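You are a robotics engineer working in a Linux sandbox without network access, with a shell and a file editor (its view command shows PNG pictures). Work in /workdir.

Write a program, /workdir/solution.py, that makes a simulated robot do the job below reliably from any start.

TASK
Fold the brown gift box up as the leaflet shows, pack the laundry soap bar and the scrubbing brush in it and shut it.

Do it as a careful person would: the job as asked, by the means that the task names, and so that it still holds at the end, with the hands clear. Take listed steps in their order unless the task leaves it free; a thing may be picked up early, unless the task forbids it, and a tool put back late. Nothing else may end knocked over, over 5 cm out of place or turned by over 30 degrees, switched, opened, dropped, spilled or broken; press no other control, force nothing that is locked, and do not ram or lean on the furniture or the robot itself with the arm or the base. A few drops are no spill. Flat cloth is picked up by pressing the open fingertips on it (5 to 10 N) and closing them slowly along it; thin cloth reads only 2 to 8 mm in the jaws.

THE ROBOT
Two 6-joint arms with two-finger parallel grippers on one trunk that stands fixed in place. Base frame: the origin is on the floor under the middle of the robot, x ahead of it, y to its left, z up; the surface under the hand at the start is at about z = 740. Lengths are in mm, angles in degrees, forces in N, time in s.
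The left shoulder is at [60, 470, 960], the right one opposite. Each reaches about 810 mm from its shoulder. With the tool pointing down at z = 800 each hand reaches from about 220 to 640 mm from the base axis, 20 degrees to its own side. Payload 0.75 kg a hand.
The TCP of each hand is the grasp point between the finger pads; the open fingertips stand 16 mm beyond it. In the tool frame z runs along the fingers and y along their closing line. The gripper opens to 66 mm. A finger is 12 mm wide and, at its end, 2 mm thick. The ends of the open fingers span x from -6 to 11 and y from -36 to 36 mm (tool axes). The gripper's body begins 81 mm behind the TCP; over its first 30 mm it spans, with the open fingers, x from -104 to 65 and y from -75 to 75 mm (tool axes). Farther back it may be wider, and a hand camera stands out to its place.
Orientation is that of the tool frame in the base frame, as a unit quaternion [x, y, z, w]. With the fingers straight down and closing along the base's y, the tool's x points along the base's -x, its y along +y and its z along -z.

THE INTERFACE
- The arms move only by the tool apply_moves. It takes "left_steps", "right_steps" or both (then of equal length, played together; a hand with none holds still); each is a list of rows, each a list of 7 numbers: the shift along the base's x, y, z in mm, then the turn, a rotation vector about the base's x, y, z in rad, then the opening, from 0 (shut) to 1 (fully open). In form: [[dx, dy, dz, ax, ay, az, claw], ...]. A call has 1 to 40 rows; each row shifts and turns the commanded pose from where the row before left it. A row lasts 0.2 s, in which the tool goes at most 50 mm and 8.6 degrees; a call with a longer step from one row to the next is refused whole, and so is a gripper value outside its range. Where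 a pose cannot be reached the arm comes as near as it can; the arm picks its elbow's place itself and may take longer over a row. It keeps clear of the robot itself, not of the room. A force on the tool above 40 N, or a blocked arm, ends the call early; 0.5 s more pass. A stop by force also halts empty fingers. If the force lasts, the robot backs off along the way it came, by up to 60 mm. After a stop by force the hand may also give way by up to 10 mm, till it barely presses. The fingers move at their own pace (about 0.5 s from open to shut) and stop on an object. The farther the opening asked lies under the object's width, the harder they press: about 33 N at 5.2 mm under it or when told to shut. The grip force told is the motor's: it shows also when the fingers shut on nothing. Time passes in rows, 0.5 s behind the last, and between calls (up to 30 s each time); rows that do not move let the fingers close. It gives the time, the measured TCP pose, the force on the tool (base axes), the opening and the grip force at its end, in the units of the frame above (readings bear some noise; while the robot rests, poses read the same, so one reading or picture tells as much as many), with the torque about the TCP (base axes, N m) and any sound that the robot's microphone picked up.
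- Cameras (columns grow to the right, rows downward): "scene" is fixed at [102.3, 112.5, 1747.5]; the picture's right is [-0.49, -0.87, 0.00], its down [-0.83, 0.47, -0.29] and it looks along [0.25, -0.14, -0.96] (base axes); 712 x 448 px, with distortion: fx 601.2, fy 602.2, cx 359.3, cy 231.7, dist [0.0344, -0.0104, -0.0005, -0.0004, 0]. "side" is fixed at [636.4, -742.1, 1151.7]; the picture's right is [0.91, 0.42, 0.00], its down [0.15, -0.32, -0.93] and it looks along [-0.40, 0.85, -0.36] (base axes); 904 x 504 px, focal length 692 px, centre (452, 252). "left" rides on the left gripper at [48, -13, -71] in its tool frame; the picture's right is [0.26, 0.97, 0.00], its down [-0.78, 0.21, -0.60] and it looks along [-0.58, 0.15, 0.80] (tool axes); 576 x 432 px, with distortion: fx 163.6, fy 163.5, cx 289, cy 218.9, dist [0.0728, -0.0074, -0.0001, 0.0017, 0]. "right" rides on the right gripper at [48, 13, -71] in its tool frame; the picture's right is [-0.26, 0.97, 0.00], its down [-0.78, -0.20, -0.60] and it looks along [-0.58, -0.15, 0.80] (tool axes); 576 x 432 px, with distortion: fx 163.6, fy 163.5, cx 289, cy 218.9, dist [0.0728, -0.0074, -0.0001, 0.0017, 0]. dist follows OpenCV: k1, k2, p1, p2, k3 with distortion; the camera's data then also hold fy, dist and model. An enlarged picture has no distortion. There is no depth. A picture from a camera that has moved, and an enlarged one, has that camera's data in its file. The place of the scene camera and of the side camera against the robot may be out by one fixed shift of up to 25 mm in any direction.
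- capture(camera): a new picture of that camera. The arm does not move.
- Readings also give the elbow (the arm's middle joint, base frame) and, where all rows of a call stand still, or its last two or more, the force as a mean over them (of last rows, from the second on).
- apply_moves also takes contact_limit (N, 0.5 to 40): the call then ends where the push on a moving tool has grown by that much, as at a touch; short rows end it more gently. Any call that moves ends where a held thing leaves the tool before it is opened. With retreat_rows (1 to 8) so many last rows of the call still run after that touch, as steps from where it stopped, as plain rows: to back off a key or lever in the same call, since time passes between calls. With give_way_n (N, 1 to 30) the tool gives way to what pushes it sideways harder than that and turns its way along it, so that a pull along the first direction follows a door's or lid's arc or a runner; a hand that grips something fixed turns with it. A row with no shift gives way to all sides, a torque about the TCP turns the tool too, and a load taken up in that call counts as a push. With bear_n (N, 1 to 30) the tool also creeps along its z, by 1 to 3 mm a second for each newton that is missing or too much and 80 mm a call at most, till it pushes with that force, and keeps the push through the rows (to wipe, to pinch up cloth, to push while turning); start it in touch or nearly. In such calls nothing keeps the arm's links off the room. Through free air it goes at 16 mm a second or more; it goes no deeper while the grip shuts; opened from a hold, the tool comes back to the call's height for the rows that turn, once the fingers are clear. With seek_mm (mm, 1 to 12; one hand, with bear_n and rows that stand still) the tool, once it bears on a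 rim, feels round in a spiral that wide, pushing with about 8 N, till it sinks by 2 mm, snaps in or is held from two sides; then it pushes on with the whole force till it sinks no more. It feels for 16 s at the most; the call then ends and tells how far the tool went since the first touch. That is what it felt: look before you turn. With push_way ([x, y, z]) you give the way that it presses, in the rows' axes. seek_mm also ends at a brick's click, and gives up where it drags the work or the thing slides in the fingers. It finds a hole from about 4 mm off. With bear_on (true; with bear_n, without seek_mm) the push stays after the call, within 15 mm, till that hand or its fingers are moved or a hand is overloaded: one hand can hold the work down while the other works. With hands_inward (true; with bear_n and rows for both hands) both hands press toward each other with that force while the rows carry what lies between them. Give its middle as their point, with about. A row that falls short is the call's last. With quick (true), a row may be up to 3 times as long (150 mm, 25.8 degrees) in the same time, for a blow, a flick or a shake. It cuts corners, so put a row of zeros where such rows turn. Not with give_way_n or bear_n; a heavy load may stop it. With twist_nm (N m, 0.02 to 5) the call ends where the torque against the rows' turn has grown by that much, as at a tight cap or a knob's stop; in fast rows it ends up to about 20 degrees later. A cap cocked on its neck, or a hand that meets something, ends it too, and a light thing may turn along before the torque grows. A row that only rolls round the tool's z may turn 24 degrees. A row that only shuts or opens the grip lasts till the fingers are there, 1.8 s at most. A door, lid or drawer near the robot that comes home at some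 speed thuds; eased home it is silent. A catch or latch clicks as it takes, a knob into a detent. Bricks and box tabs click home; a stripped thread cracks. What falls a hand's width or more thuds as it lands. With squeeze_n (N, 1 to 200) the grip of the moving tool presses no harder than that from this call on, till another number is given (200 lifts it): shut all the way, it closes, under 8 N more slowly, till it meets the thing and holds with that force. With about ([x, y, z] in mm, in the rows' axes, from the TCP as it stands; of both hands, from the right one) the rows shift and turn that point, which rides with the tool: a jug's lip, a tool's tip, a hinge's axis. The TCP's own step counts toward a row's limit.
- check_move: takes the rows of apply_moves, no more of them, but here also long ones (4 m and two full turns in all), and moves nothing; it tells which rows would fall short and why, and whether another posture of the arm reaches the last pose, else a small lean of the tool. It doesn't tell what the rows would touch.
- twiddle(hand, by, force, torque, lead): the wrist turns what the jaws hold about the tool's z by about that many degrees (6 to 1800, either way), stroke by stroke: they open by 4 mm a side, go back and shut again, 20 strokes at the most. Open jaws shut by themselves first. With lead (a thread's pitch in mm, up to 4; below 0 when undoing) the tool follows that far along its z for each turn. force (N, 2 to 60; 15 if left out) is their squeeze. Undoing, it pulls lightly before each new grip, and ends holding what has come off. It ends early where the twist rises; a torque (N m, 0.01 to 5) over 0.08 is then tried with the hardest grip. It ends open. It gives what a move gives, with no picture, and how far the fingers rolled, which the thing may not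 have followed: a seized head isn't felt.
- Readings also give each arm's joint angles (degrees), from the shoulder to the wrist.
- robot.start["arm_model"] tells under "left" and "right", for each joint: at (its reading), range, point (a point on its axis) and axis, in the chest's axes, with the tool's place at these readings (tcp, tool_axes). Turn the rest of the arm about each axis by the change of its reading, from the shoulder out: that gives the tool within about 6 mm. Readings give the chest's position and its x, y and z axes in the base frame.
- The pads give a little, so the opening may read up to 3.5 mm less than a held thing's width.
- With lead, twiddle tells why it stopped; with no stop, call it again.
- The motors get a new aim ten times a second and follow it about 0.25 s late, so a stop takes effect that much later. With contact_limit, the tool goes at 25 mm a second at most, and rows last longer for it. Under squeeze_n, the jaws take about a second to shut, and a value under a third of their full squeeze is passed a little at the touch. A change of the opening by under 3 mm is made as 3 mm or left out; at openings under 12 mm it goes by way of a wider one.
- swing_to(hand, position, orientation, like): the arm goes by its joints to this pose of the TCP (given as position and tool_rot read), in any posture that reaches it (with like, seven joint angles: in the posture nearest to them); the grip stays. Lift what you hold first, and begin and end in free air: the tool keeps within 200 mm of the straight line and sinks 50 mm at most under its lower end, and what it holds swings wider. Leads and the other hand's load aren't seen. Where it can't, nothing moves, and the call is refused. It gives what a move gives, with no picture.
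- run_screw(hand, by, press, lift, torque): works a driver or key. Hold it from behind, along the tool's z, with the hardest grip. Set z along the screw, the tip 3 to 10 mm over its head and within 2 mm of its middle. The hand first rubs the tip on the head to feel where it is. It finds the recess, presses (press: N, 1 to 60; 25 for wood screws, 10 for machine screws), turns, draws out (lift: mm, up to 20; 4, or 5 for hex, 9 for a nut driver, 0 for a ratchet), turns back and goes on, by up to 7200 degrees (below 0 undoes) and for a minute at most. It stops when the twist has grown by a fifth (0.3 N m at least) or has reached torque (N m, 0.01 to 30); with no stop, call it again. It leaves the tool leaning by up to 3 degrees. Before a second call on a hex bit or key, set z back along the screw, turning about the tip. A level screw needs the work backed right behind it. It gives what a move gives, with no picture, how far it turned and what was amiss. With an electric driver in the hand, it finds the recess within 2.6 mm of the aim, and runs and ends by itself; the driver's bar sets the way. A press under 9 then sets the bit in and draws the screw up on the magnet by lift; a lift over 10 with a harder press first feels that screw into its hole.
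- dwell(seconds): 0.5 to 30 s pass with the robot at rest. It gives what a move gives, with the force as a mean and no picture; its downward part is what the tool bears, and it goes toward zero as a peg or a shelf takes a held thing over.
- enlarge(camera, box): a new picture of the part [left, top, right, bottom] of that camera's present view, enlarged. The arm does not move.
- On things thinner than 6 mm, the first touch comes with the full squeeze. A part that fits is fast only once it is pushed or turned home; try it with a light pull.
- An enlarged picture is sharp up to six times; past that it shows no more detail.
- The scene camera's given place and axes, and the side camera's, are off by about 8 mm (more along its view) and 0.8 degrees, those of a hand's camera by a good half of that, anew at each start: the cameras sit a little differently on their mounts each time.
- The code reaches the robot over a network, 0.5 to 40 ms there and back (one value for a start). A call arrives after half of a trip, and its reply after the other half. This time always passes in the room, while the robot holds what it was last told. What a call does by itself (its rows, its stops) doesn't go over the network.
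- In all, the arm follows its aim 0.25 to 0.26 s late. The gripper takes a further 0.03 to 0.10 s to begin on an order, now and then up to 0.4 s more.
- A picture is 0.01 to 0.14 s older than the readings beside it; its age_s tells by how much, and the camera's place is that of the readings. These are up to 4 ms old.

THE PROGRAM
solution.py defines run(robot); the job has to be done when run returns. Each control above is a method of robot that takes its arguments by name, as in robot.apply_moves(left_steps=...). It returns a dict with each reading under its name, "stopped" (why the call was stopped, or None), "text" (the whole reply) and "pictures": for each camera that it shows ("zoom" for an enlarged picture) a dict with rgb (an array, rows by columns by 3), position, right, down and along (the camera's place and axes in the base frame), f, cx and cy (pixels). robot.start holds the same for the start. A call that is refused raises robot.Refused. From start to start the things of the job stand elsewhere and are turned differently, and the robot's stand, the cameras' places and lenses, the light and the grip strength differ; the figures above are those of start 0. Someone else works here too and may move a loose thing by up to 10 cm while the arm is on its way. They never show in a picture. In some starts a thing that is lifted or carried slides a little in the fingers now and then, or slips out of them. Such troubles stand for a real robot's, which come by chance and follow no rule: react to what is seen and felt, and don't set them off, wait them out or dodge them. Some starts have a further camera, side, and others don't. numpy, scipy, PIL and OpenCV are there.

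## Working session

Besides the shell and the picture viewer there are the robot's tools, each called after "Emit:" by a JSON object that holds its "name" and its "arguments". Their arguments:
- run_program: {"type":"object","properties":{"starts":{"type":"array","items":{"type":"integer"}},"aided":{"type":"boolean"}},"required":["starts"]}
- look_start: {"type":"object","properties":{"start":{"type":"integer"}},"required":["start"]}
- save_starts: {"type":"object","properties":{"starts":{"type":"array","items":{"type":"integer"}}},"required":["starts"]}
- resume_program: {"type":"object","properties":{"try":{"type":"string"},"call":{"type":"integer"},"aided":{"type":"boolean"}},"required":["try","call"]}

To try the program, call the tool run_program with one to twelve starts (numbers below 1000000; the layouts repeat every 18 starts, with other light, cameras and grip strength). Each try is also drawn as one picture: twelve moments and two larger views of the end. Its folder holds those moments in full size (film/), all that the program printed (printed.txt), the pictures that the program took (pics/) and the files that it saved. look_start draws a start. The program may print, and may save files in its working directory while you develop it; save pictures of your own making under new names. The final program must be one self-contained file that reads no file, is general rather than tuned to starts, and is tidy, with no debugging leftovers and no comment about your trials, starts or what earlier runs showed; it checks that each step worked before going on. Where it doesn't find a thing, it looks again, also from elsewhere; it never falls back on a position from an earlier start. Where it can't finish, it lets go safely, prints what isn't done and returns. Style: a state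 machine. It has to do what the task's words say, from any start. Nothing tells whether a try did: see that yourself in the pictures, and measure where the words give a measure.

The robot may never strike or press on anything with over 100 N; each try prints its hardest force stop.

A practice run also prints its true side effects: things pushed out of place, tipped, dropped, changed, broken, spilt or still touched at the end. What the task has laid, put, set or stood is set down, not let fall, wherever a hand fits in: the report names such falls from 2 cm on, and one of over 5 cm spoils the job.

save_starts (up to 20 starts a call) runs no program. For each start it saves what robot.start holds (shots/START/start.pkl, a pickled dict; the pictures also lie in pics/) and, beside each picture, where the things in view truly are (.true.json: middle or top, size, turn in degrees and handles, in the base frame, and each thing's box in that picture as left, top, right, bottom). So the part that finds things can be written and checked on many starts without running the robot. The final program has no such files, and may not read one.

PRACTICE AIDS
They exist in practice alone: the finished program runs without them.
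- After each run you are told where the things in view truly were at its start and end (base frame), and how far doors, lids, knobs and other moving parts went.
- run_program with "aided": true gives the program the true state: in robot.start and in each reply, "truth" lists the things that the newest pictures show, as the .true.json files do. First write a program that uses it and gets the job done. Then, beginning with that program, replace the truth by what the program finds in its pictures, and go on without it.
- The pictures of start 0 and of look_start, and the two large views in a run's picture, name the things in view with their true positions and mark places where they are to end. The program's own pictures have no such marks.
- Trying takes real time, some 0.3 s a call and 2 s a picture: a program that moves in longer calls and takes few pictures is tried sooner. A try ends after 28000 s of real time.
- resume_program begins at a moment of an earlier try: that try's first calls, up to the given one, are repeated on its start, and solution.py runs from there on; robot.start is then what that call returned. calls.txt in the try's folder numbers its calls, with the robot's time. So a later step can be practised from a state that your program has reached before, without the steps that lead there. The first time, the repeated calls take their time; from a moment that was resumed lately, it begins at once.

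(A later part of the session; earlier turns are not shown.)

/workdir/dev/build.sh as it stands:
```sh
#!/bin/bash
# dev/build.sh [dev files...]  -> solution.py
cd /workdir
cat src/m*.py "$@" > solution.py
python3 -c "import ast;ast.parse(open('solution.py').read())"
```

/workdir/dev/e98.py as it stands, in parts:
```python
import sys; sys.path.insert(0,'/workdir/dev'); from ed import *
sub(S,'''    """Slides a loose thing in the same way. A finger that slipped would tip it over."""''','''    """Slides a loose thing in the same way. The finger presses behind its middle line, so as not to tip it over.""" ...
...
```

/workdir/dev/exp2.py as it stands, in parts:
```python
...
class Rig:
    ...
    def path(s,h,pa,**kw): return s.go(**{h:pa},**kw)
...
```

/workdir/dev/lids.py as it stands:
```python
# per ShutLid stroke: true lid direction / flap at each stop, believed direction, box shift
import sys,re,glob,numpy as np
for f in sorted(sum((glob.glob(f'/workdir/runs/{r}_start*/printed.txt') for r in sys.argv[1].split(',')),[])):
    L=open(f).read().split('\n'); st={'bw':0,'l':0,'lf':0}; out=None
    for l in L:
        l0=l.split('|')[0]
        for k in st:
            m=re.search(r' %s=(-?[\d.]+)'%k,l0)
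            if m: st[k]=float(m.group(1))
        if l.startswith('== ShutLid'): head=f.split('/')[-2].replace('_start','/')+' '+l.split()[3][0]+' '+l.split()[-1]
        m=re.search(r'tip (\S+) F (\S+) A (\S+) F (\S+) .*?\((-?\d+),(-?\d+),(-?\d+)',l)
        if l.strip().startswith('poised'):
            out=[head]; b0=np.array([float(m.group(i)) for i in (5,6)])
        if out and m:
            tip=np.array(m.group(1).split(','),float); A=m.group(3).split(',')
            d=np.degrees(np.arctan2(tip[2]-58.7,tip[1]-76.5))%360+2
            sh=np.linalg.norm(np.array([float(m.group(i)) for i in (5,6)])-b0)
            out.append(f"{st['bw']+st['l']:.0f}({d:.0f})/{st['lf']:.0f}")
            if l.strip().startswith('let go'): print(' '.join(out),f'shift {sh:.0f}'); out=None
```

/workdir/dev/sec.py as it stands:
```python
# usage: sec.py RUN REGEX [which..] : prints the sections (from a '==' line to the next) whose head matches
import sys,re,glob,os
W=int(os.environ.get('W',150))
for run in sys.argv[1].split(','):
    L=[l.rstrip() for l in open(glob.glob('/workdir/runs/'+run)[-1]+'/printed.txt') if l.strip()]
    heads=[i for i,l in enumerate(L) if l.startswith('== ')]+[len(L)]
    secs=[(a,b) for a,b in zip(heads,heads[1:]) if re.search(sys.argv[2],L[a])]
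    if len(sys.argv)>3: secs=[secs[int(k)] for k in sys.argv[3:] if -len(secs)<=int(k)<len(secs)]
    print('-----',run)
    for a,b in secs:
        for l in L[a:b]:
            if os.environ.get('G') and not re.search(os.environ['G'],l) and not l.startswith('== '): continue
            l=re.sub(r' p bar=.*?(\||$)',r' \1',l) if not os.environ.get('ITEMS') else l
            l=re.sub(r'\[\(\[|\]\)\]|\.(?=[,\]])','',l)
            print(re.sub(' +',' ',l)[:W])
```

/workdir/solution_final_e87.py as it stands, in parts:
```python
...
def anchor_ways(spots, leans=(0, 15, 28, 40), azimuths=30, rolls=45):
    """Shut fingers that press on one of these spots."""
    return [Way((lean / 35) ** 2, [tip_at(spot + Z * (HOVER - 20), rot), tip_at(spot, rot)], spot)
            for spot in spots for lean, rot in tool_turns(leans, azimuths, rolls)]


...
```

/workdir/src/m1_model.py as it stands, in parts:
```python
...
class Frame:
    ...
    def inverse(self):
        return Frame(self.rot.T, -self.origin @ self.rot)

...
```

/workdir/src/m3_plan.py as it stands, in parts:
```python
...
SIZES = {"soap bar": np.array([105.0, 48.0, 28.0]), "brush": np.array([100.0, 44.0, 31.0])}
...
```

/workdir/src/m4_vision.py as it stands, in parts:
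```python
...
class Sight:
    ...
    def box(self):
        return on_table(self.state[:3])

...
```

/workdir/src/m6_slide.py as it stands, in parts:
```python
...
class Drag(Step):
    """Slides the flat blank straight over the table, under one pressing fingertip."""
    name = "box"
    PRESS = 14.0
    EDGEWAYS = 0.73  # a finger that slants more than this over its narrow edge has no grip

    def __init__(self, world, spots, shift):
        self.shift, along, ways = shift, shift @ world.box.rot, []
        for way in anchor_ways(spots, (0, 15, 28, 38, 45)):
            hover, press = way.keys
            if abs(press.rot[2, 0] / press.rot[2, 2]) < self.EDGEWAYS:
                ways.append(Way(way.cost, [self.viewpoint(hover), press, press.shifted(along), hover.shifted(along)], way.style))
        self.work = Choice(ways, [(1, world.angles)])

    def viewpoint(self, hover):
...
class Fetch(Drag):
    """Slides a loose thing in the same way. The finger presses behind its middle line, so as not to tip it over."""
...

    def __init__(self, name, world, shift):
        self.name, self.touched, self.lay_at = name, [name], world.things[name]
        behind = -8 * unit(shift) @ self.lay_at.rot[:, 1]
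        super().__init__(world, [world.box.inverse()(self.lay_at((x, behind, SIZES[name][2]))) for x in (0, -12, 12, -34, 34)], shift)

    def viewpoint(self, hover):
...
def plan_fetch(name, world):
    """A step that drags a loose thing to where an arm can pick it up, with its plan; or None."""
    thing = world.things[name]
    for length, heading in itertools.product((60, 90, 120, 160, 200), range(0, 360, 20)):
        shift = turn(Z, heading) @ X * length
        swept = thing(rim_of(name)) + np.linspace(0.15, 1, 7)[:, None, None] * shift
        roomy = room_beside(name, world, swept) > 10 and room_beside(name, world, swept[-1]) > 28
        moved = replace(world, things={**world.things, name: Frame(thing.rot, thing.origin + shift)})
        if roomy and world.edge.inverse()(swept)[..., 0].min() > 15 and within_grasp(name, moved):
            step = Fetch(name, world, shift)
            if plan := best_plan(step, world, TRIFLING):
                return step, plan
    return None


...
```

Emit:
{"name": "resume_program", "arguments": {"try": "086_start153", "call": 787, "aided": true}}

```text
start 153: the program ran to its end; ended at 1258 s after 172 calls; force stops 0; side effects: none; picture: runs/098_start153/film.png
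truly, at the start (base frame, mm): brown gift box middle [405.0, 123.0, 741.0], turned 78.0 degrees; laundry soap bar middle [567.0, -108.0, 754.0], turned -90.0 degrees; brown gift box inside top [403.0, 124.0, 743.0], turned 78.0 degrees; scrubbing brush middle [696.0, -181.0, 755.0], turned 119.0 degrees; brown gift box back wall middle [302.0, 146.0, 741.0], turned to -0.0 degrees (shut 90.0, open 0.0); brown gift box lid middle [204.0, 167.0, 741.0], turned to -0.0 degrees (shut 90.0, open 0.0); brown gift box right back ear middle [330.0, 262.0, 741.0], turned to 0.0 degrees (shut 90.0, open 0.0); brown gift box left back ear middle [279.0, 28.0, 741.0], turned to 0.0 degrees (shut 90.0, open 0.0); brown gift box right side middle [431.0, 241.0, 741.0], turned to -0.0 degrees (shut 90.0, open 0.0); brown gift box left side middle [379.0, 6.0, 741.0], turned to 0.0 degrees (shut 90.0, open 0.0); brown gift box right lid wing middle [224.0, 274.0, 741.0], turned to 0.0 degrees (shut 90.0, open 0.0); brown gift box left lid wing middle [178.0, 62.0, 741.0], turned to 0.0 degrees (shut 90.0, open 0.0); brown gift box front wall middle [508.0, 101.0, 741.0], turned to -0.0 degrees (shut 90.0, open 0.0); brown gift box lid flap middle [111.0, 188.0, 741.0], turned to 0.0 degrees (shut 90.0, open 0.0); brown gift box right front ear middle [531.0, 219.0, 741.0], turned to -0.0 degrees (shut 90.0, open 0.0); brown gift box wall top middle [539.0, 94.0, 741.0], turned to -0.0 degrees (shut 90.0, open 0.0)
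truly, at the end (base frame, mm): brown gift box middle [397.0, -27.0, 741.0], turned -148.0 degrees; laundry soap bar middle [372.0, -40.0, 757.0], turned -58.0 degrees; brown gift box inside top [398.0, -28.0, 743.0], turned -148.0 degrees; scrubbing brush middle [429.0, -2.0, 765.0], turned 123.0 degrees; brown gift box wall top middle [358.0, 35.0, 798.0], turned to 92.1 degrees (shut 90.0, open 0.0); brown gift box right lid wing middle [327.0, -77.0, 773.0], turned to 92.8 degrees (shut 90.0, open 0.0); brown gift box right side middle [320.0, -76.0, 770.0], turned to 89.8 degrees (shut 90.0, open 0.0); brown gift box right back ear middle [384.0, -122.0, 770.0], turned to 89.5 degrees (shut 90.0, open 0.0); brown gift box front wall middle [356.0, 38.0, 770.0], turned to 89.5 degrees (shut 90.0, open 0.0); brown gift box inner wall middle [360.0, 32.0, 770.0], turned to 87.2 degrees (shut 90.0, open 0.0); brown gift box right front ear middle [305.0, 2.0, 770.0], turned to 89.6 degrees (shut 90.0, open 0.0); brown gift box lid flap middle [362.0, 28.0, 768.0], turned to 85.1 degrees (shut 90.0, open 0.0); brown gift box left front ear middle [410.0, 69.0, 770.0], turned to 89.6 degrees (shut 90.0, open 0.0); brown gift box lid middle [401.0, -33.0, 795.0], turned to 94.7 degrees (shut 90.0, open 0.0); brown gift box back wall middle [439.0, -92.0, 770.0], turned to 87.9 degrees (shut 90.0, open 0.0); brown gift box left lid wing middle [472.0, 15.0, 773.0], turned to 94.7 degrees (shut 90.0, open 0.0)
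truly, parts that move: brown gift box back wall turns from 90 (shut) to 0 (open) degrees: -0 at the start, -2.3 to 90.5 on the way, 87.9 at the end; brown gift box lid turns from 90 (shut) to 0 (open) degrees: -0 at the start, -0.4 to 94.7 on the way, 94.7 at the end; brown gift box right back ear turns from 90 (shut) to 0 (open) degrees: 0 at the start, -78.4 to 172 on the way, 89.5 at the end; brown gift box left back ear turns from 90 (shut) to 0 (open) degrees: 0 at the start, -34.7 to 172 on the way, 89.4 at the end; brown gift box right side turns from 90 (shut) to 0 (open) degrees: -0 at the start, -0 to 161.4 on the way, 89.8 at the end; brown gift box left side turns from 90 (shut) to 0 (open) degrees: 0 at the start, 0 to 150.9 on the way, 89.8 at the end; brown gift box right lid wing turns from 90 (shut) to 0 (open) degrees: 0 at the start, 0 to 172 on the way, 92.8 at the end; brown gift box left lid wing turns from 90 (shut) to 0 (open) degrees: 0 at the start, 0 to 172 on the way, 94.7 at the end
```

```bash
cd /workdir && ITEMS=1 W=175 python3 dev/sec.py '098_start153' 'Fetch'; python3 dev/sec.py '098_start153' 'ShutLid|RaiseBack'; grep -E '^==' runs/098_start153/printed.txt
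```

```text
----- 098_start153
== Fetch brush right cost 3.4 z -7,0,-7 tip -91,343,31
 spot 708,-180,123 true 696,-181,755,119
 drag tip -68,352,30 F 7,-3,-15 A -168,-355,311 F -0,0,3 t=1050 #799 (403,35,-139) fw=90? wt=95 iw=84 bw=26 l=0.9 lf=50 ls=90 lfe=90 lbe=89 llw=96 rs=90 rfe=90? rbe=93 rlw=93
 TROUBLE the finger has slipped off the brush t=1051 #800 (403,35,-139) brush=680,-191,764,119,73
 done t=1058 #806 (403,35,-139) fw=90 wt=95 iw=84 bw=26 l=0.9 lf=50 ls=90 lfe=90 lbe=89? llw=96? rs=90 rfe=90 rbe=93 rlw=93 p bar=384,13,757,-49,0 brush=680,-190,762,121,85 | 
== Fetch brush right cost 3.1 z -6,0,-8 tip -203,315,31
 spot 696,-188,123 true 680,-190,762,121
 drag tip -185,327,44 F 9,3,-16 A -121,-406,305 F 0,-1,4 t=1101 #835 (377,-3,-153) brush=672,-205,762,121,85
 drag tip -168,345,45 F 12,2,-17 A -121,-406,305 F 1,-1,3 t=1102 #836 (377,-3,-153) brush=665,-228,762,120,85
 drag tip -149,357,45 F 10,1,-16 A -121,-406,305 F 1,-1,2 t=1103 #837 (377,-3,-153) brush=654,-247,762,120,85
 drag tip -131,367,45 F 10,1,-14 A -121,-406,305 F -0,-2,3 t=1104 #838 (377,-3,-153) brush=643,-264,762,120,85
 drag tip -115,376,44 F 8,1,-14 A -121,-406,305 F 1,-1,3 t=1106 #839 (377,-3,-153) brush=632,-278,762,120,85
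 drag tip -99,384,44 F 9,0,-12 A -121,-406,305 F -0,-0,3 t=1107 #840 (377,-3,-153) brush=621,-292,762,120,85
 done t=1112 #845 (377,-3,-153) fw=90 wt=92 iw=87 bw=26 l=0.8 lf=50 ls=90 lfe=90 lbe=88? llw=96? rs=90 rfe=90 rbe=93 rlw=93 p bar=353,-19,757,-62,0 brush=621,-293,762,120,85 |
----- 098_start153
== ShutLid lid right cost 1.7 z -0,-7,-7 tip -0,294,62 anchor 0,-71,61 3,6,-7
 glance err 14,3,0 lfe-5 rfe-5
 glance err 13,3,1 lfe-5 rfe-5
 over tip -2,-0,141 F -6,-3,-2 A -3,-63,62 F 0,1,-14 t=1166 #880 (377,-3,-153) bw=90 l=46 brush=410,14,765,118,85
 down tip -0,-12,109 F -1,-0,-3 A -2,-128,107 F 0,-1,3 t=1170 #882 (377,-3,-153) l=64 lbe=90?
 INJECT short stroke
 glance err 13,4,1 lfe-5 rfe-5
 poised 152 tip -0,-11,108 F -2,-0,-2 A 2,-111,91 F -1,4,-1 t=1172 #885 (377,-3,-153)
 lag -1,0,3 / -1,2,0 tip -0,-9,107 F 3,-2,-3 A -0,-95,76 F -2,9,0 t=1173 #886 (378,-3,-153) bw=89 l=66 lf=62
 lag -2,2,0 / -1,1,1 tip -0,-9,108 F 7,-2,-1 A -0,-91,72 F -1,7,-1 t=1174 #887 (378,-3,-153) lf=69
 lag -3,4,-3 / 1,-0,1 tip 1,-10,110 F 9,0,0 A -0,-88,72 F -1,6,0 t=1175 #888 (377,-3,-153) bw=90 l=63 lf=75 brush=410,14,765,117,85
 lag -3,0,2 / 1,-3,-2 tip -1,-15,107 F -5,-6,-8 A -2,-92,65 F 1,4,2 t=1176 #889 (378,-1,-153) l=66 lf=74
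 lag -3,-1,3 / -1,-2,-6 tip -2,-15,106 F -5,-8,-15 A -3,-93,64 F 1,10,7 t=1177 #890 (379,0,-153) bw=90 l=67 lf=72
 lag -3,-2,3 / -3,0,-5 tip -2,-13,103 F -5,-9,-16 A -4,-94,64 F 2,7,10 t=1178 #891 (379,0,-153) bw=86 l=73 lf=65 brush=413,17,765,117,85
 lag -3,-2,3 / -3,1,-6 tip -3,-13,103 F -7,-9,-19 A -4,-94,64 F 4,7,11 t=1178 #892 (379,0,-153)
 lag -4,-3,3 / -4,1,-5 tip -3,-12,103 F -11,-13,-19 A -5,-94,64 F 4,9,11 t=1179 #893 (380,0,-153)
 lag -4,-3,3 / -4,1,-6 tip -3,-12,103 F -8,-11,-20 A -5,-94,64 F 3,9,11 t=1180 #894 (380,1,-153)
 lag -4,-3,3 / -4,1,-6 tip -3,-12,103 F -4,-9,-19 A -5,-94,64 F 3,7,11 t=1180 #895 (380,0,-153)
 lag -4,-3,3 / -4,0,-6 tip -3,-12,103 F -5,-9,-18 A -5,-94,64 F 5,7,11 t=1181 #896 (380,1,-153)
 let go tip -3,-8,113 F 5,1,3 A -0,-125,103 F 2,-5,4 t=1184 #898 (379,-1,-152) bw=85 l=68 lf=51
 glance err 13,2,0 lfe-5 rfe-5
 poised 150 tip -1,-9,113 F 6,1,2 A 0,-112,91 F 3,-5,3 t=1187 #902 (379,-1,-152)
 lag 0,-1,2 / 1,-2,1 tip -1,-13,107 F -6,-3,-4 A -0,-97,77 F -1,6,-1 t=1188 #903 (379,-1,-152) bw=86 l=70 lf=58
 lag 0,1,-1 / 3,-1,3 tip 2,-13,106 F 10,1,1 A 1,-93,73 F -2,6,-2 t=1189 #904 (379,-3,-152) bw=86 l=72 lf=62
 lag -1,2,-3 / 5,-2,4 tip 3,-14,107 F 9,1,2 A 1,-92,72 F -1,6,-3 t=1190 #905 (379,-3,-152) lf=65
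 lag -2,-1,1 / 3,-1,-3 tip 1,-16,103 F -5,-4,-5 A -2,-94,66 F 0,3,0 t=1190 #906 (381,-3,-153) l=74 lf=62
 lag -2,-4,3 / 2,-1,-4 tip -0,-17,101 F -7,-5,-10 A -3,-96,65 F 2,2,7 t=1191 #907 (382,-3,-153) l=75 lf=57
 lag -2,-5,3 / -3,2,-1 tip -3,-12,94 F -1,-4,-9 A -4,-97,64 F 3,7,7 t=1192 #908 (389,-8,-151) l=78 lf=41
 lag -0,-1,1 / -5,4,2 tip -4,-9,87 F 1,-5,-7 A -0,-95,66 F 2,5,6 t=1193 #909 (393,-17,-150) l=82 lf=20
 let go tip 6,-25,83 F 1,-0,-2 A 2,-129,102 F 2,-5,4 t=1195 #910 (392,-20,-149) bw=90 lf=31
 fits 308@91 379@30 377@29 tip 6,-25,83 F 1,-0,-2 A 2,-129,102 F 2,-5,4 t=1195 #912 (392,-20,-149)
 TROUBLE the flap has slipped out over the front wall t=1196 #913 (392,-20,-149) bw=86 l=73
 done t=1208 #921 (392,-20,-148) fw=90 wt=92 iw=87 bw=49 l=46 lf=33 ls=90? lfe=90 lbe=90? llw=95 rs=90 rfe=90 rbe=89 rlw=93 | err 15,2,-0 lf+12 lfe-5 
== ShutLid lid right cost 1.0 z -2,-4,-9 tip -2,145,71 anchor 0,-71,61 3,6,-7
 glance err 15,2,-0 lf+11 lfe-5 rfe-5 rbe+5
 glance err 13,1,-0 lf+12 lfe-5 rfe-5
 over tip -8,4,121 F 0,-2,3 A -6,-66,61 F 1,-2,-14 t=1228 #933 (391,-19,-148) bw=89 l=55 lf=32
 down tip -5,-4,100 F -1,0,-3 A 1,-126,105 F 0,0,4 t=1232 #935 (391,-17,-149) bw=86 l=73
 glance err 14,1,1 l-6 lf+13 lfe-5 rfe-5
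 poised 155 tip -4,-3,99 F -0,-1,-3 A 4,-112,91 F -2,5,-1 t=1234 #938 (391,-17,-149)
 lag -1,-3,3 / -4,-0,1 tip -7,-0,101 F -7,-4,-4 A -0,-97,77 F -1,10,0 t=1235 #939 (396,-20,-149) lf=51
 lag -2,-1,3 / -4,1,-1 tip -7,2,104 F 9,-4,-2 A 1,-85,70 F -1,10,0 t=1236 #940 (396,-22,-148) l=71 lf=70
 lag 1,0,0 / -2,1,-3 tip -5,2,108 F 6,-4,-4 A 4,-76,70 F -0,12,2 t=1237 #941 (394,-21,-148) bw=86 l=68 lf=86
 lag 0,6,-6 / 20,-11,9 tip 8,-20,96 F 1,-1,-3 A 6,-61,74 F -1,5,-2 t=1238 #942 (396,-27,-148) l=78 lf=94
 lag -1,3,-2 / 16,-7,8 tip 7,-21,78 F -5,-1,-3 A 3,-66,71 F 2,-8,4 t=1239 #943 (396,-27,-148) bw=87 l=87 lf=92
 let go tip 7,-21,77 F -5,-2,-3 A 3,-126,105 F 1,-5,4 t=1241 #944 (396,-27,-148)
 fits 191@93 125@50 119@37 tip 7,-21,77 F -5,-2,-3 A 3,-126,105 F 1,-5,4 t=1241 #946 (396,-27,-148)
 lag 3,-1,7 tip -1,-9,65 F -1,1,-3 A 3,-127,104 F 1,-6,3 t=1242 #947 (396,-28,-148) l=94 lf=86
 lag 3,-3,-1 tip -3,-9,62 F -4,-0,-9 A 3,-127,104 F 1,-6,4 t=1243 #948 (397,-27,-148) l=95 lf=85
 down tip -3,-9,62 F -6,-2,-19 A 3,-127,104 F 2,-5,2 t=1244 #949 (397,-27,-148)
 done t=1249 #954 (397,-27,-148) fw=90 wt=92 iw=87 bw=88 l=95 lf=85 ls=90? lfe=90 lbe=89? llw=95 rs=90 rfe=90 rbe=90 rlw=93 | err 15,2,0 l-6 lf-10 lfe
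#### CHECK t=1249 #954 (397,-27,-148) fw=90 wt=92 iw=87 bw=88 l=95 lf=85 ls=90? lfe=90 lbe=89? llw=95 rs=90 rfe=90 rbe=90 rlw=93 
 done t=1258 #959 (397,-27,-148) fw=90 wt=92 iw=87 bw=88 l=95 lf=85 ls=90? lfe=90 lbe=89? llw=95 rs=90 rfe=90 rbe=90 rlw=93 | err 14,2,0 l-5 lf-10 lfe
The box is folded, packed and shut.
END t=1258 #959 (397,-27,-148) fw=90 wt=92 iw=87 bw=88 l=95 lf=85 ls=90? lfe=90 lbe=89? llw=95 rs=90 rfe=90 rbe=90 rlw=93 
== Fetch brush right cost 3.4 z -7,0,-7 tip -91,343,31
== Move to 390,0,207 cpu 5
== Carry box left cost 0.0 z 0,0,-10 tip 0,-73,37
== Pack brush right cost 2.5 z -2,-1,-10 tip -33,5,16
== Fetch brush right cost 3.1 z -6,0,-8 tip -203,315,31
== Pack brush right cost 2.9 z -2,-1,-10 tip -33,5,16
== ShutLid lid right cost 1.7 z -0,-7,-7 tip -0,294,62 anchor 0,-71,61 3,6,-7
== ShutLid lid right cost 1.0 z -2,-4,-9 tip -2,145,71 anchor 0,-71,61 3,6,-7
```

```bash
cd /workdir && cat > dev/e99.py <<'E'
import sys; sys.path.insert(0,'/workdir/dev'); from ed import *
sub(S,'''    def __init__(self, world, spots, shift):
        self.shift, along, ways = shift, shift @ world.box.rot, []
        for way in anchor_ways(spots, (0, 15, 28, 38, 45)):
''','''    LEANS = (0, 15, 28, 38, 45)

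    def __init__(self, world, spots, shift, leans=LEANS):
        self.shift, along, ways = shift, shift @ world.box.rot, []
        for way in anchor_ways(spots, leans):
''')
sub(S,'''has no grip

    LEANS''','''has no grip
    LEANS''')
sub(S,'''    def __init__(self, name, world, shift):
        self.name, self.touched, self.lay_at''','''    def __init__(self, name, world, shift, leans):
        self.name, self.touched, self.lay_at''')
sub(S,'''        super().__init__(world, [world.box.inverse()(self.lay_at((x, behind, SIZES[name][2]))) for x in (0, -12, 12, -34, 34)], shift)
''','''        spots = [world.box.inverse()(self.lay_at((x, behind, SIZES[name][2]))) for x in (0, -12, 12, -34, 34)]
        super().__init__(world, spots, shift, leans)
''')
sub(S,'''    """A step that drags a loose thing to where an arm can pick it up, with its plan; or None."""
    thing = world.things[name]
    for length, heading in itertools.product((60, 90, 120, 160, 200), range(0, 360, 20)):
''','''    """A step that drags a loose thing to where an arm can pick it up, with its plan; or None.

    The finger grips worst at its greatest lean, so that is the last resort.
    """
    thing = world.things[name]
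    for leans, length, heading in itertools.product((Drag.LEANS[:-1], Drag.LEANS[-1:]), (60, 90, 120, 160, 200), range(0, 360, 20)):
''')
sub(S,'step = Fetch(name, world, shift)','step = Fetch(name, world, shift, leans)')
E
python3 dev/e99.py; dev/build.sh dev/harness.py dev/saved.py
```

```text
(no output)
```

Emit:
{"name": "resume_program", "arguments": {"try": "086_start153", "call": 787, "aided": true}}

```text
start 153: the program ran to its end; ended at 1223 s after 140 calls; force stops 0; side effects: none; picture: runs/099_start153/film.png
truly, at the start (base frame, mm): brown gift box middle [405.0, 123.0, 741.0], turned 78.0 degrees; laundry soap bar middle [567.0, -108.0, 754.0], turned -90.0 degrees; brown gift box inside top [403.0, 124.0, 743.0], turned 78.0 degrees; scrubbing brush middle [696.0, -181.0, 755.0], turned 119.0 degrees; brown gift box back wall middle [302.0, 146.0, 741.0], turned to -0.0 degrees (shut 90.0, open 0.0); brown gift box lid middle [204.0, 167.0, 741.0], turned to -0.0 degrees (shut 90.0, open 0.0); brown gift box right back ear middle [330.0, 262.0, 741.0], turned to 0.0 degrees (shut 90.0, open 0.0); brown gift box left back ear middle [279.0, 28.0, 741.0], turned to 0.0 degrees (shut 90.0, open 0.0); brown gift box right side middle [431.0, 241.0, 741.0], turned to -0.0 degrees (shut 90.0, open 0.0); brown gift box left side middle [379.0, 6.0, 741.0], turned to 0.0 degrees (shut 90.0, open 0.0); brown gift box right lid wing middle [224.0, 274.0, 741.0], turned to 0.0 degrees (shut 90.0, open 0.0); brown gift box left lid wing middle [178.0, 62.0, 741.0], turned to 0.0 degrees (shut 90.0, open 0.0); brown gift box front wall middle [508.0, 101.0, 741.0], turned to -0.0 degrees (shut 90.0, open 0.0); brown gift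 box lid flap middle [111.0, 188.0, 741.0], turned to 0.0 degrees (shut 90.0, open 0.0); brown gift box right front ear middle [531.0, 219.0, 741.0], turned to -0.0 degrees (shut 90.0, open 0.0); brown gift box wall top middle [539.0, 94.0, 741.0], turned to -0.0 degrees (shut 90.0, open 0.0)
truly, at the end (base frame, mm): scrubbing brush middle [427.0, -10.0, 758.0], turned 117.0 degrees; brown gift box wall top middle [360.0, 39.0, 798.0], turned to 91.2 degrees (shut 90.0, open 0.0); brown gift box right lid wing middle [318.0, -70.0, 773.0], turned to 92.8 degrees (shut 90.0, open 0.0); brown gift box right back ear middle [370.0, -121.0, 770.0], turned to 89.5 degrees (shut 90.0, open 0.0); brown gift box right side middle [311.0, -68.0, 770.0], turned to 89.8 degrees (shut 90.0, open 0.0); brown gift box front wall middle [358.0, 42.0, 770.0], turned to 89.5 degrees (shut 90.0, open 0.0); brown gift box inner wall middle [362.0, 35.0, 770.0], turned to 88.0 degrees (shut 90.0, open 0.0); brown gift box lid flap middle [364.0, 31.0, 768.0], turned to 85.1 degrees (shut 90.0, open 0.0); brown gift box lid middle [396.0, -33.0, 795.0], turned to 94.7 degrees (shut 90.0, open 0.0); brown gift box left front ear middle [415.0, 67.0, 770.0], turned to 89.6 degrees (shut 90.0, open 0.0); brown gift box back wall middle [428.0, -96.0, 770.0], turned to 87.9 degrees (shut 90.0, open 0.0); brown gift box left back ear middle [481.0, -65.0, 770.0], turned to 89.5 degrees (shut 90.0, open 0.0); brown gift box left lid wing middle [471.0, 7.0, 773.0], turned to 94.8 degrees (shut 90.0, open 0.0); brown gift box left side middle [475.0, 14.0, 770.0], turned to 89.8 degrees (shut 90.0, open 0.0)
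truly, parts that move: brown gift box back wall turns from 90 (shut) to 0 (open) degrees: -0 at the start, -0 to 90.5 on the way, 87.9 at the end; brown gift box lid turns from 90 (shut) to 0 (open) degrees: -0 at the start, -0 to 94.7 on the way, 94.7 at the end; brown gift box right back ear turns from 90 (shut) to 0 (open) degrees: 0 at the start, 0 to 93.2 on the way, 89.5 at the end; brown gift box left back ear turns from 90 (shut) to 0 (open) degrees: 0 at the start, 0 to 90.1 on the way, 89.5 at the end; brown gift box right side turns from 90 (shut) to 0 (open) degrees: -0 at the start, -0 to 89.8 on the way, 89.8 at the end; brown gift box left side turns from 90 (shut) to 0 (open) degrees: 0 at the start, 0 to 89.8 on the way, 89.8 at the end; brown gift box right lid wing turns from 90 (shut) to 0 (open) degrees: 0 at the start, 0 to 92.8 on the way, 92.8 at the end; brown gift box left lid wing turns from 90 (shut) to 0 (open) degrees: 0 at the start, 0 to 95.8 on the way, 94.8 at the end
```

```bash
cd /workdir && ITEMS=1 W=135 python3 dev/sec.py '099_start153' 'Fetch'; python3 dev/lids.py 099; grep -E '^==|fits|TROUBLE' runs/099_start153/printed.txt | cut -c1-100
```

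```text
----- 099_start153
== Fetch brush right cost 3.4 z -7,0,-7 tip -91,343,31
 spot 708,-180,123 true 696,-181,755,119
 drag tip -66,344,30 F 9,-1,-15 A -168,-355,311 F -0,-0,3 t=1050 #799 (403,35,-139) fw=90? wt=95 iw=84 bw=26 l=0.9 lf=50 ls=90 lfe=90 l
 drag tip -46,346,30 F 10,-2,-11 A -168,-355,311 F -1,1,3 t=1052 #800 (403,35,-139) brush=667,-208,755,119,0
 drag tip -27,346,29 F 8,-3,-12 A -168,-355,311 F -1,0,3 t=1053 #801 (403,35,-139) brush=652,-221,755,119,0
 drag tip -6,346,29 F 5,-1,-12 A -168,-355,311 F 1,0,3 t=1054 #802 (403,35,-139) brush=640,-230,755,119,0
 drag tip 14,344,28 F 7,-2,-11 A -168,-355,311 F -1,-1,3 t=1055 #803 (403,35,-139) brush=625,-240,755,119,0
 drag tip 34,343,28 F 7,-1,-12 A -168,-355,311 F -1,-0,3 t=1056 #804 (403,35,-139) brush=611,-252,755,119,0
 done t=1063 #809 (403,35,-139) fw=90 wt=95 iw=84 bw=26 l=0.9 lf=50 ls=90 lfe=90 lbe=89 llw=96? rs=90 rbe=93 rlw=93 p bar=384,13,757,-4
099/153 r 3,6,-7 156(154)/50 160(156)/60 160(155)/61 160(155)/72 160(153)/72 160(154)/72 160(154)/83 162(155)/79 162(156)/79 162(156)/79 162(155)/81 162(155)/81 162(155)/81 162(155)/81 162(155)/81 161(152)/51 shift 26
099/153 r 3,6,-7 156(154)/39 156(154)/52 154(151)/70 151(149)/87 163(160)/94 169(167)/94 169(167)/94 shift 9
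== Fetch brush right cost 3.4 z -7,0,-7 tip -91,343,31
== Move to 390,0,207 cpu 5
== Carry box left cost 0.0 z 0,0,-10 tip 0,-73,37
== Pack brush right cost 2.6 z -2,-1,-10 tip -33,5,16
== ShutLid lid right cost 1.7 z -0,-7,-7 tip -0,295,61 anchor 0,-71,61 3,6,-7
   TROUBLE the box has slid away from under the hand t=1157 #879 (390,-19,-152) 
== ShutLid lid right cost 0.9 z -0,-4,-9 tip 1,147,69 anchor 0,-71,61 3,6,-7
   fits 210@93 155@56 147@40 tip 8,-24,85 F 1,1,-4 A 4,-127,103 F 1,-5,3 t=1204 #914 (393,-27,-153) 
```

```bash
cd /workdir && python3 dev/sec.py '099_start153' 'ShutLid'; python3 dev/sec.py '088_start171,081_start76,074_start52' 'ShutLid' -1 | grep -v -E 'done|CHECK|END|folded'
```

```text
----- 099_start153
== ShutLid lid right cost 1.7 z -0,-7,-7 tip -0,295,61 anchor 0,-71,61 3,6,-7
 glance err 14,3,0 lfe-5
 glance err 13,4,1 lfe-6
 over tip -1,2,139 F -8,-3,-2 A -1,-63,62 F 1,0,-11 t=1136 #856 (376,3,-153) fw=90 bw=90 l=47 lbe=90
 down tip 2,-10,107 F 2,-0,-4 A -2,-128,104 F 0,0,3 t=1139 #858 (376,3,-153) fw=90 l=66
 glance err 13,3,1 lfe-5
 poised 153 tip 2,-11,106 F 0,0,-4 A 0,-111,91 F -1,4,-1 t=1141 #861 (376,3,-153)
 lag 0,1,-1 / 3,3,7 tip 6,-9,100 F 9,2,2 A 1,-95,80 F -2,6,-2 t=1142 #862 (376,3,-153) l=70 lf=60
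 lag 0,1,0 / 2,1,3 tip 4,-11,104 F 3,-0,4 A 1,-95,79 F -2,5,-3 t=1143 #863 (376,3,-153) lf=61
 lag 0,1,-1 / 10,-4,2 tip 9,-18,106 F 2,1,4 A 1,-85,74 F -1,6,-2 t=1144 #864 (376,3,-153) bw=86 l=74 lf=72 rbe=90
 lag 0,1,1 / 1,-1,1 tip 2,-11,108 F 1,1,3 A 1,-85,71 F -2,5,-2 t=1145 #865 (377,2,-153) rbe=90 brush=411,15,758,117,0
 lag -2,1,-3 / 7,-3,4 tip 7,-14,107 F 9,2,2 A -1,-74,72 F -2,6,-1 t=1146 #866 (382,-7,-154)
 lag -2,0,-1 / 8,-2,5 tip 8,-14,106 F 4,1,1 A -1,-66,69 F -0,7,-2 t=1147 #867 (383,-9,-154) lf=83
 lag -0,-1,0 / 3,-2,-6 tip 3,-16,105 F -10,-6,-9 A -0,-67,67 F 1,2,-2 t=1148 #868 (385,-9,-153) l=76 lf=79
 lag -0,-1,-0 / 1,-3,-8 tip 1,-17,105 F -6,-5,-14 A -0,-67,67 F 0,5,-3 t=1148 #869 (386,-9,-153)
 lag 0,-3,0 / 1,-3,-8 tip 1,-16,104 F -1,-6,-20 A -1,-67,67 F -2,19,-8 t=1149 #870 (386,-9,-153)
 lag 0,-3,0 / 0,-2,-8 tip 1,-15,105 F -1,-6,-21 A -1,-64,67 F -1,21,-11 t=1150 #871 (386,-9,-153) fw=90 lf=81
 lag 0,-3,0 / 0,-2,-8 tip 1,-15,105 F -5,-6,-19 A -1,-64,67 F -3,21,-6 t=1151 #872 (387,-9,-153)
 lag -1,-2,-0 / -0,-1,-7 tip 1,-14,105 F -4,-8,-22 A -1,-63,67 F 1,16,-1 t=1151 #873 (387,-10,-153)
 lag -1,-2,-0 / -0,-1,-7 tip 1,-14,105 F -3,-8,-19 A -1,-63,67 F 0,15,-2 t=1152 #874 (387,-10,-153)
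 lag -1,-2,-0 / -0,-1,-7 tip 1,-14,105 F -5,-6,-18 A -1,-63,67 F 0,15,-2 t=1153 #875 (387,-10,-153)
 let go tip 4,-9,109 F 1,0,3 A 4,-129,105 F 1,-6,3 t=1156 #877 (390,-19,-152) fw=90 l=75 lf=51
 glance err 12,6,-1 bw+4 l-6 lfe-5 rbe+5
 TROUBLE the box has slid away from under the hand t=1157 #879 (390,-19,-152)
 done t=1169 #887 (390,-19,-152) fw=90 wt=91 iw=88 bw=48 l=43 lf=51 ls=90 lfe=90 lbe=89? llw=95 rs=90 rbe=89 rlw=93 | err 14,2,-1 lfe-5 rbe+5
== ShutLid lid right cost 0.9 z -0,-4,-9 tip 1,147,69 anchor 0,-71,61 3,6,-7
 glance err 14,2,-0 lfe-5 rbe+5
 glance err 13,2,-2 lfe-6 rbe+5
 over tip 2,2,124 F -5,-2,1 A -2,-64,59 F -0,-1,-12 t=1190 #900 (390,-19,-152) fw=90 bw=88 l=54 lf=45
 down tip -1,-8,103 F -7,-3,-2 A 6,-127,105 F 0,-0,3 t=1194 #902 (390,-19,-152) fw=90 bw=86 l=70 lf=39 lbe=89?
 glance err 13,2,-0 bw+4 l-5 lf+13 lfe-5 rbe+5
 poised 154 tip -1,-8,103 F -7,-2,-2 A 3,-113,92 F 2,-6,3 t=1197 #906 (390,-19,-152)
 lag 1,-1,3 / -1,0,1 tip -1,-6,103 F -8,-4,-3 A 3,-97,77 F -2,8,0 t=1198 #907 (390,-20,-153) lf=52
 lag -1,-1,2 / -2,2,-0 tip -1,-4,107 F 5,-3,-2 A 2,-86,71 F -1,9,0 t=1199 #908 (391,-21,-153) l=68 lf=70
 lag -1,-1,1 / -2,0,-3 tip -2,-4,111 F 5,-2,-5 A 2,-76,69 F -2,12,3 t=1200 #909 (391,-20,-153) bw=87 l=64 lf=87
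 lag -1,5,-5 / 17,-11,11 tip 10,-22,98 F -4,-2,-1 A 5,-61,74 F -2,7,-2 t=1200 #910 (392,-26,-153) bw=86 l=77 lf=94
 lag 1,4,-2 / 13,-8,2 tip 8,-24,86 F 1,1,-4 A 6,-66,71 F 1,-7,3 t=1202 #911 (393,-27,-153) bw=87 l=82 brush=427,-10,758,117,0
 let go tip 8,-24,85 F 1,1,-4 A 4,-127,103 F 1,-5,3 t=1204 #912 (393,-27,-153)
 fits 210@93 155@56 147@40 tip 8,-24,85 F 1,1,-4 A 4,-127,103 F 1,-5,3 t=1204 #914 (393,-27,-153)
 lag 3,1,6 tip 3,-12,66 F -1,1,-3 A 4,-128,103 F 2,-5,3 t=1205 #915 (393,-27,-153) bw=88 l=91 lf=88
 lag 2,0,1 tip 1,-11,61 F 0,1,-3 A 4,-128,103 F 1,-5,3 t=1206 #916 (393,-27,-153) l=95 lf=85
 down tip 1,-11,60 F 1,0,-15 A 4,-128,103 F 2,-6,3 t=1206 #917 (393,-27,-153)
 done t=1213 #922 (393,-27,-153) fw=90 wt=91 iw=88 bw=88 l=95 lf=85 ls=90 lfe=90 lbe=89? llw=95 rs=90 rbe=90 rlw=93 | err 14,2,-0 l-7 lf-10 lfe-6 rbe+
#### CHECK t=1213 #922 (393,-27,-153) fw=90 wt=91 iw=88 bw=88 l=95 lf=85 ls=90 lfe=90 lbe=89? llw=95 rs=90 rbe=90 rlw=93 
 done t=1222 #927 (393,-27,-153) fw=90 wt=91 iw=88 bw=88 l=95 lf=85 ls=90? lfe=90 lbe=90 llw=95 rs=90 rbe=90 rlw=93 | err 14,2,-0 l-7 lf-10 lfe-6 rbe+
The box is folded, packed and shut.
END t=1222 #927 (393,-27,-153) fw=90 wt=91 iw=88 bw=88 l=95 lf=85 ls=90? lfe=90 lbe=90 llw=95 rs=90 rbe=90 rlw=93 
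----- 088_start171
== ShutLid lid right cost 2.0 z -0,-7,-7 tip -0,308,48 anchor 0,-71,61 1,7,-7
 glance err 3,5,-1 rfe-6 rlw-4
 glance err 3,9,1 rfe-6 rlw-4
 over tip -0,-4,138 F -1,-3,-2 A -6,-66,67 F -1,1,-13 t=1196 #905 (432,25,162) fw=90 bw=90 l=49 brush=473,12,758,73,0
 down tip 2,-13,107 F 0,1,-3 A 2,-128,101 F 9,-1,3 t=1200 #907 (432,25,162) fw=90 l=66
 glance err 2,8,1 rfe-6 rlw-4
 poised 154 tip 2,-14,106 F -0,1,-4 A 1,-112,92 F -8,1,-1 t=1202 #910 (432,25,162)
 lag -4,-4,1 / 1,-1,4 tip 3,-14,104 F -2,-6,-3 A -1,-100,78 F -6,4,-1 t=1203 #911 (432,25,162) l=67 lf=61
 lag -3,-3,4 / 1,-1,3 tip 4,-14,105 F 1,-1,2 A 0,-89,69 F -6,5,0 t=1204 #912 (431,26,163) lf=79
 lag -1,-1,4 / 1,-1,3 tip 4,-14,105 F 2,-1,-7 A 1,-76,65 F -8,6,2 t=1206 #913 (431,26,163) lf=97
 lag 7,11,-3 / 9,-3,8 tip 11,-13,100 F -0,-1,-2 A 6,-54,70 F -7,5,-2 t=1206 #914 (423,10,162) bw=86 l=77 lf=94
 lag 11,9,1 / 6,-4,3 tip 9,-20,92 F -2,-4,-2 A 10,-55,66 F 10,-3,3 t=1208 #915 (423,11,162) l=81
 lag 6,4,2 / 5,-4,2 tip 9,-22,83 F -2,-4,-4 A 7,-66,66 F 10,-3,3 t=1209 #916 (423,11,162) l=85 lf=93
 let go tip 9,-22,83 F -2,-5,-4 A 4,-129,98 F 8,-2,2 t=1210 #917 (423,11,162)
 lag 6,-0,10 tip 8,-18,64 F 1,1,-3 A 4,-129,98 F 8,-1,3 t=1212 #918 (423,11,162) bw=88 l=94 lf=86
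 lag 5,-3,0 tip 8,-20,62 F -2,-1,-9 A 4,-129,98 F 8,-2,2 t=1213 #919 (423,11,162) bw=90 l=93 lf=88
 down tip 8,-20,62 F -3,-6,-16 A 4,-129,98 F 7,-2,2 t=1213 #920 (423,11,162)
----- 081_start76
== ShutLid lid left cost 1.5 z -0,-7,-7 tip -0,302,57 anchor 0,-71,61 -1,7,-7
 glance err 6,0,0 wt-4 iw+5 lfe+5 rfe-4
 glance err 5,1,0 wt-4 iw+5 lfe+5 rfe-5
 over tip 6,1,137 F 6,-4,-1 A 4,-63,62 F 0,0,-14 t=1020 #770 (475,25,-10) fw=90 bw=90 l=46
 down tip 1,-12,105 F -1,1,-3 A -1,-127,104 F 0,1,3 t=1024 #772 (475,23,-10) fw=90 l=65
 glance err 5,-1,2 wt-4 iw+4 lfe+5 rfe-4
 poised 154 tip 1,-8,104 F -1,0,-3 A -2,-113,92 F 6,4,-1 t=1025 #774 (475,23,-10)
 lag -2,3,3 / -0,0,6 tip 1,-8,99 F 3,-3,-5 A 0,-98,76 F 6,9,0 t=1026 #775 (476,23,-9) bw=90 l=70 lf=58
 lag -2,1,2 / -0,-2,4 tip 1,-6,101 F -3,-2,0 A 0,-86,70 F 5,9,-0 t=1027 #776 (476,23,-9) bw=89 l=69 lf=76
 lag -1,3,2 / 0,0,2 tip 1,-8,103 F 5,-7,-5 A -0,-78,67 F 6,10,2 t=1028 #777 (476,23,-9) bw=90 l=66 lf=90
 lag 4,-7,-2 / 6,4,5 tip -4,-12,101 F 0,-6,-6 A -7,-60,69 F 7,12,1 t=1029 #778 (474,22,-10) bw=88 l=72 lf=111
 lag 2,-4,0 / 4,4,3 tip -3,-16,91 F 6,-8,-4 A -5,-63,67 F -3,1,1 t=1030 #779 (475,23,-10) l=78 lf=106
 lag 4,-6,0 / 6,6,3 tip -4,-20,81 F 6,-5,-3 A -7,-66,67 F -7,-6,3 t=1030 #780 (475,25,-10) l=85 lf=93
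 let go tip -4,-20,81 F 6,-4,-4 A -3,-127,103 F -7,-5,4 t=1032 #781 (475,25,-10) brush=445,43,758,-101,0
 lag 6,3,10 tip -5,-17,62 F 1,-1,-2 A -4,-127,102 F -5,-5,3 t=1034 #782 (474,25,-10) bw=88 l=95 lf=85
 lag 5,4,-0 tip -4,-17,62 F 3,-0,-9 A -4,-127,102 F -5,-5,3 t=1035 #783 (476,25,-10)
 down tip -3,-18,62 F 5,-2,-15 A -4,-127,102 F -4,-5,3 t=1035 #784 (476,25,-10)
----- 074_start52
== ShutLid lid left cost 1.8 z 3,-5,-8 tip 20,166,70 anchor 36,-71,61 -5,4,-7
 glance err 7,3,1 iw+4 lfe+7 rfe-7
 glance err 5,2,0 iw+4 lfe+7 rfe-7
 over tip 24,10,131 F -0,-2,-4 A 38,-63,60 F 0,0,-14 t=1039 #777 (387,-1,-39) bw=89 l=50
 down tip 24,-4,104 F -1,0,-3 A 34,-127,106 F -1,-5,3 t=1043 #779 (387,-2,-39) bw=90 l=67 lf=37 brush=374,33,758,52,0
 glance err 2,9,-2 iw+4 lf+9 rfe-7
 poised 153 tip 30,-6,104 F -1,-1,-4 A 35,-112,92 F 1,6,-2 t=1045 #782 (387,-2,-39) lf=39
 lag 1,4,3 / -5,-2,-0 tip 32,-1,105 F 10,-3,-5 A 36,-99,77 F 1,9,-0 t=1046 #783 (388,-2,-38) bw=86 l=71 lf=60
 lag 0,3,5 / -5,-2,-1 tip 32,-1,106 F 0,-7,-9 A 36,-88,69 F -0,12,1 t=1047 #784 (389,-3,-38) l=70 lf=78 rbe=92
 lag -1,-3,-3 / 5,4,2 tip 29,-12,102 F -1,-2,-2 A 33,-72,74 F 0,7,-2 t=1048 #785 (387,-2,-38) bw=87 l=74 lf=100
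 lag -2,-4,-6 / 23,10,8 tip 19,-29,96 F -9,0,1 A 34,-62,75 F 0,7,-2 t=1048 #786 (393,7,-37) l=81 lf=94
 lag -2,-3,-4 / 17,9,4 tip 22,-28,80 F 0,1,-3 A 34,-68,72 F -1,-6,4 t=1050 #787 (393,7,-37) bw=88 l=88 lf=91
 let go tip 23,-28,80 F 0,1,-3 A 34,-127,106 F -1,-5,3 t=1052 #788 (393,7,-37)
 lag 6,1,6 tip 26,-15,67 F 4,-0,-5 A 34,-128,106 F -1,-5,4 t=1053 #789 (394,7,-37) l=95 lf=85 rbe=90
 lag 4,3,-4 tip 29,-14,67 F 8,0,-12 A 34,-128,106 F -1,-7,3 t=1054 #790 (394,7,-37)
 down tip 30,-14,66 F 8,0,-17 A 34,-128,106 F -1,-6,3 t=1054 #791 (395,6,-37)
```

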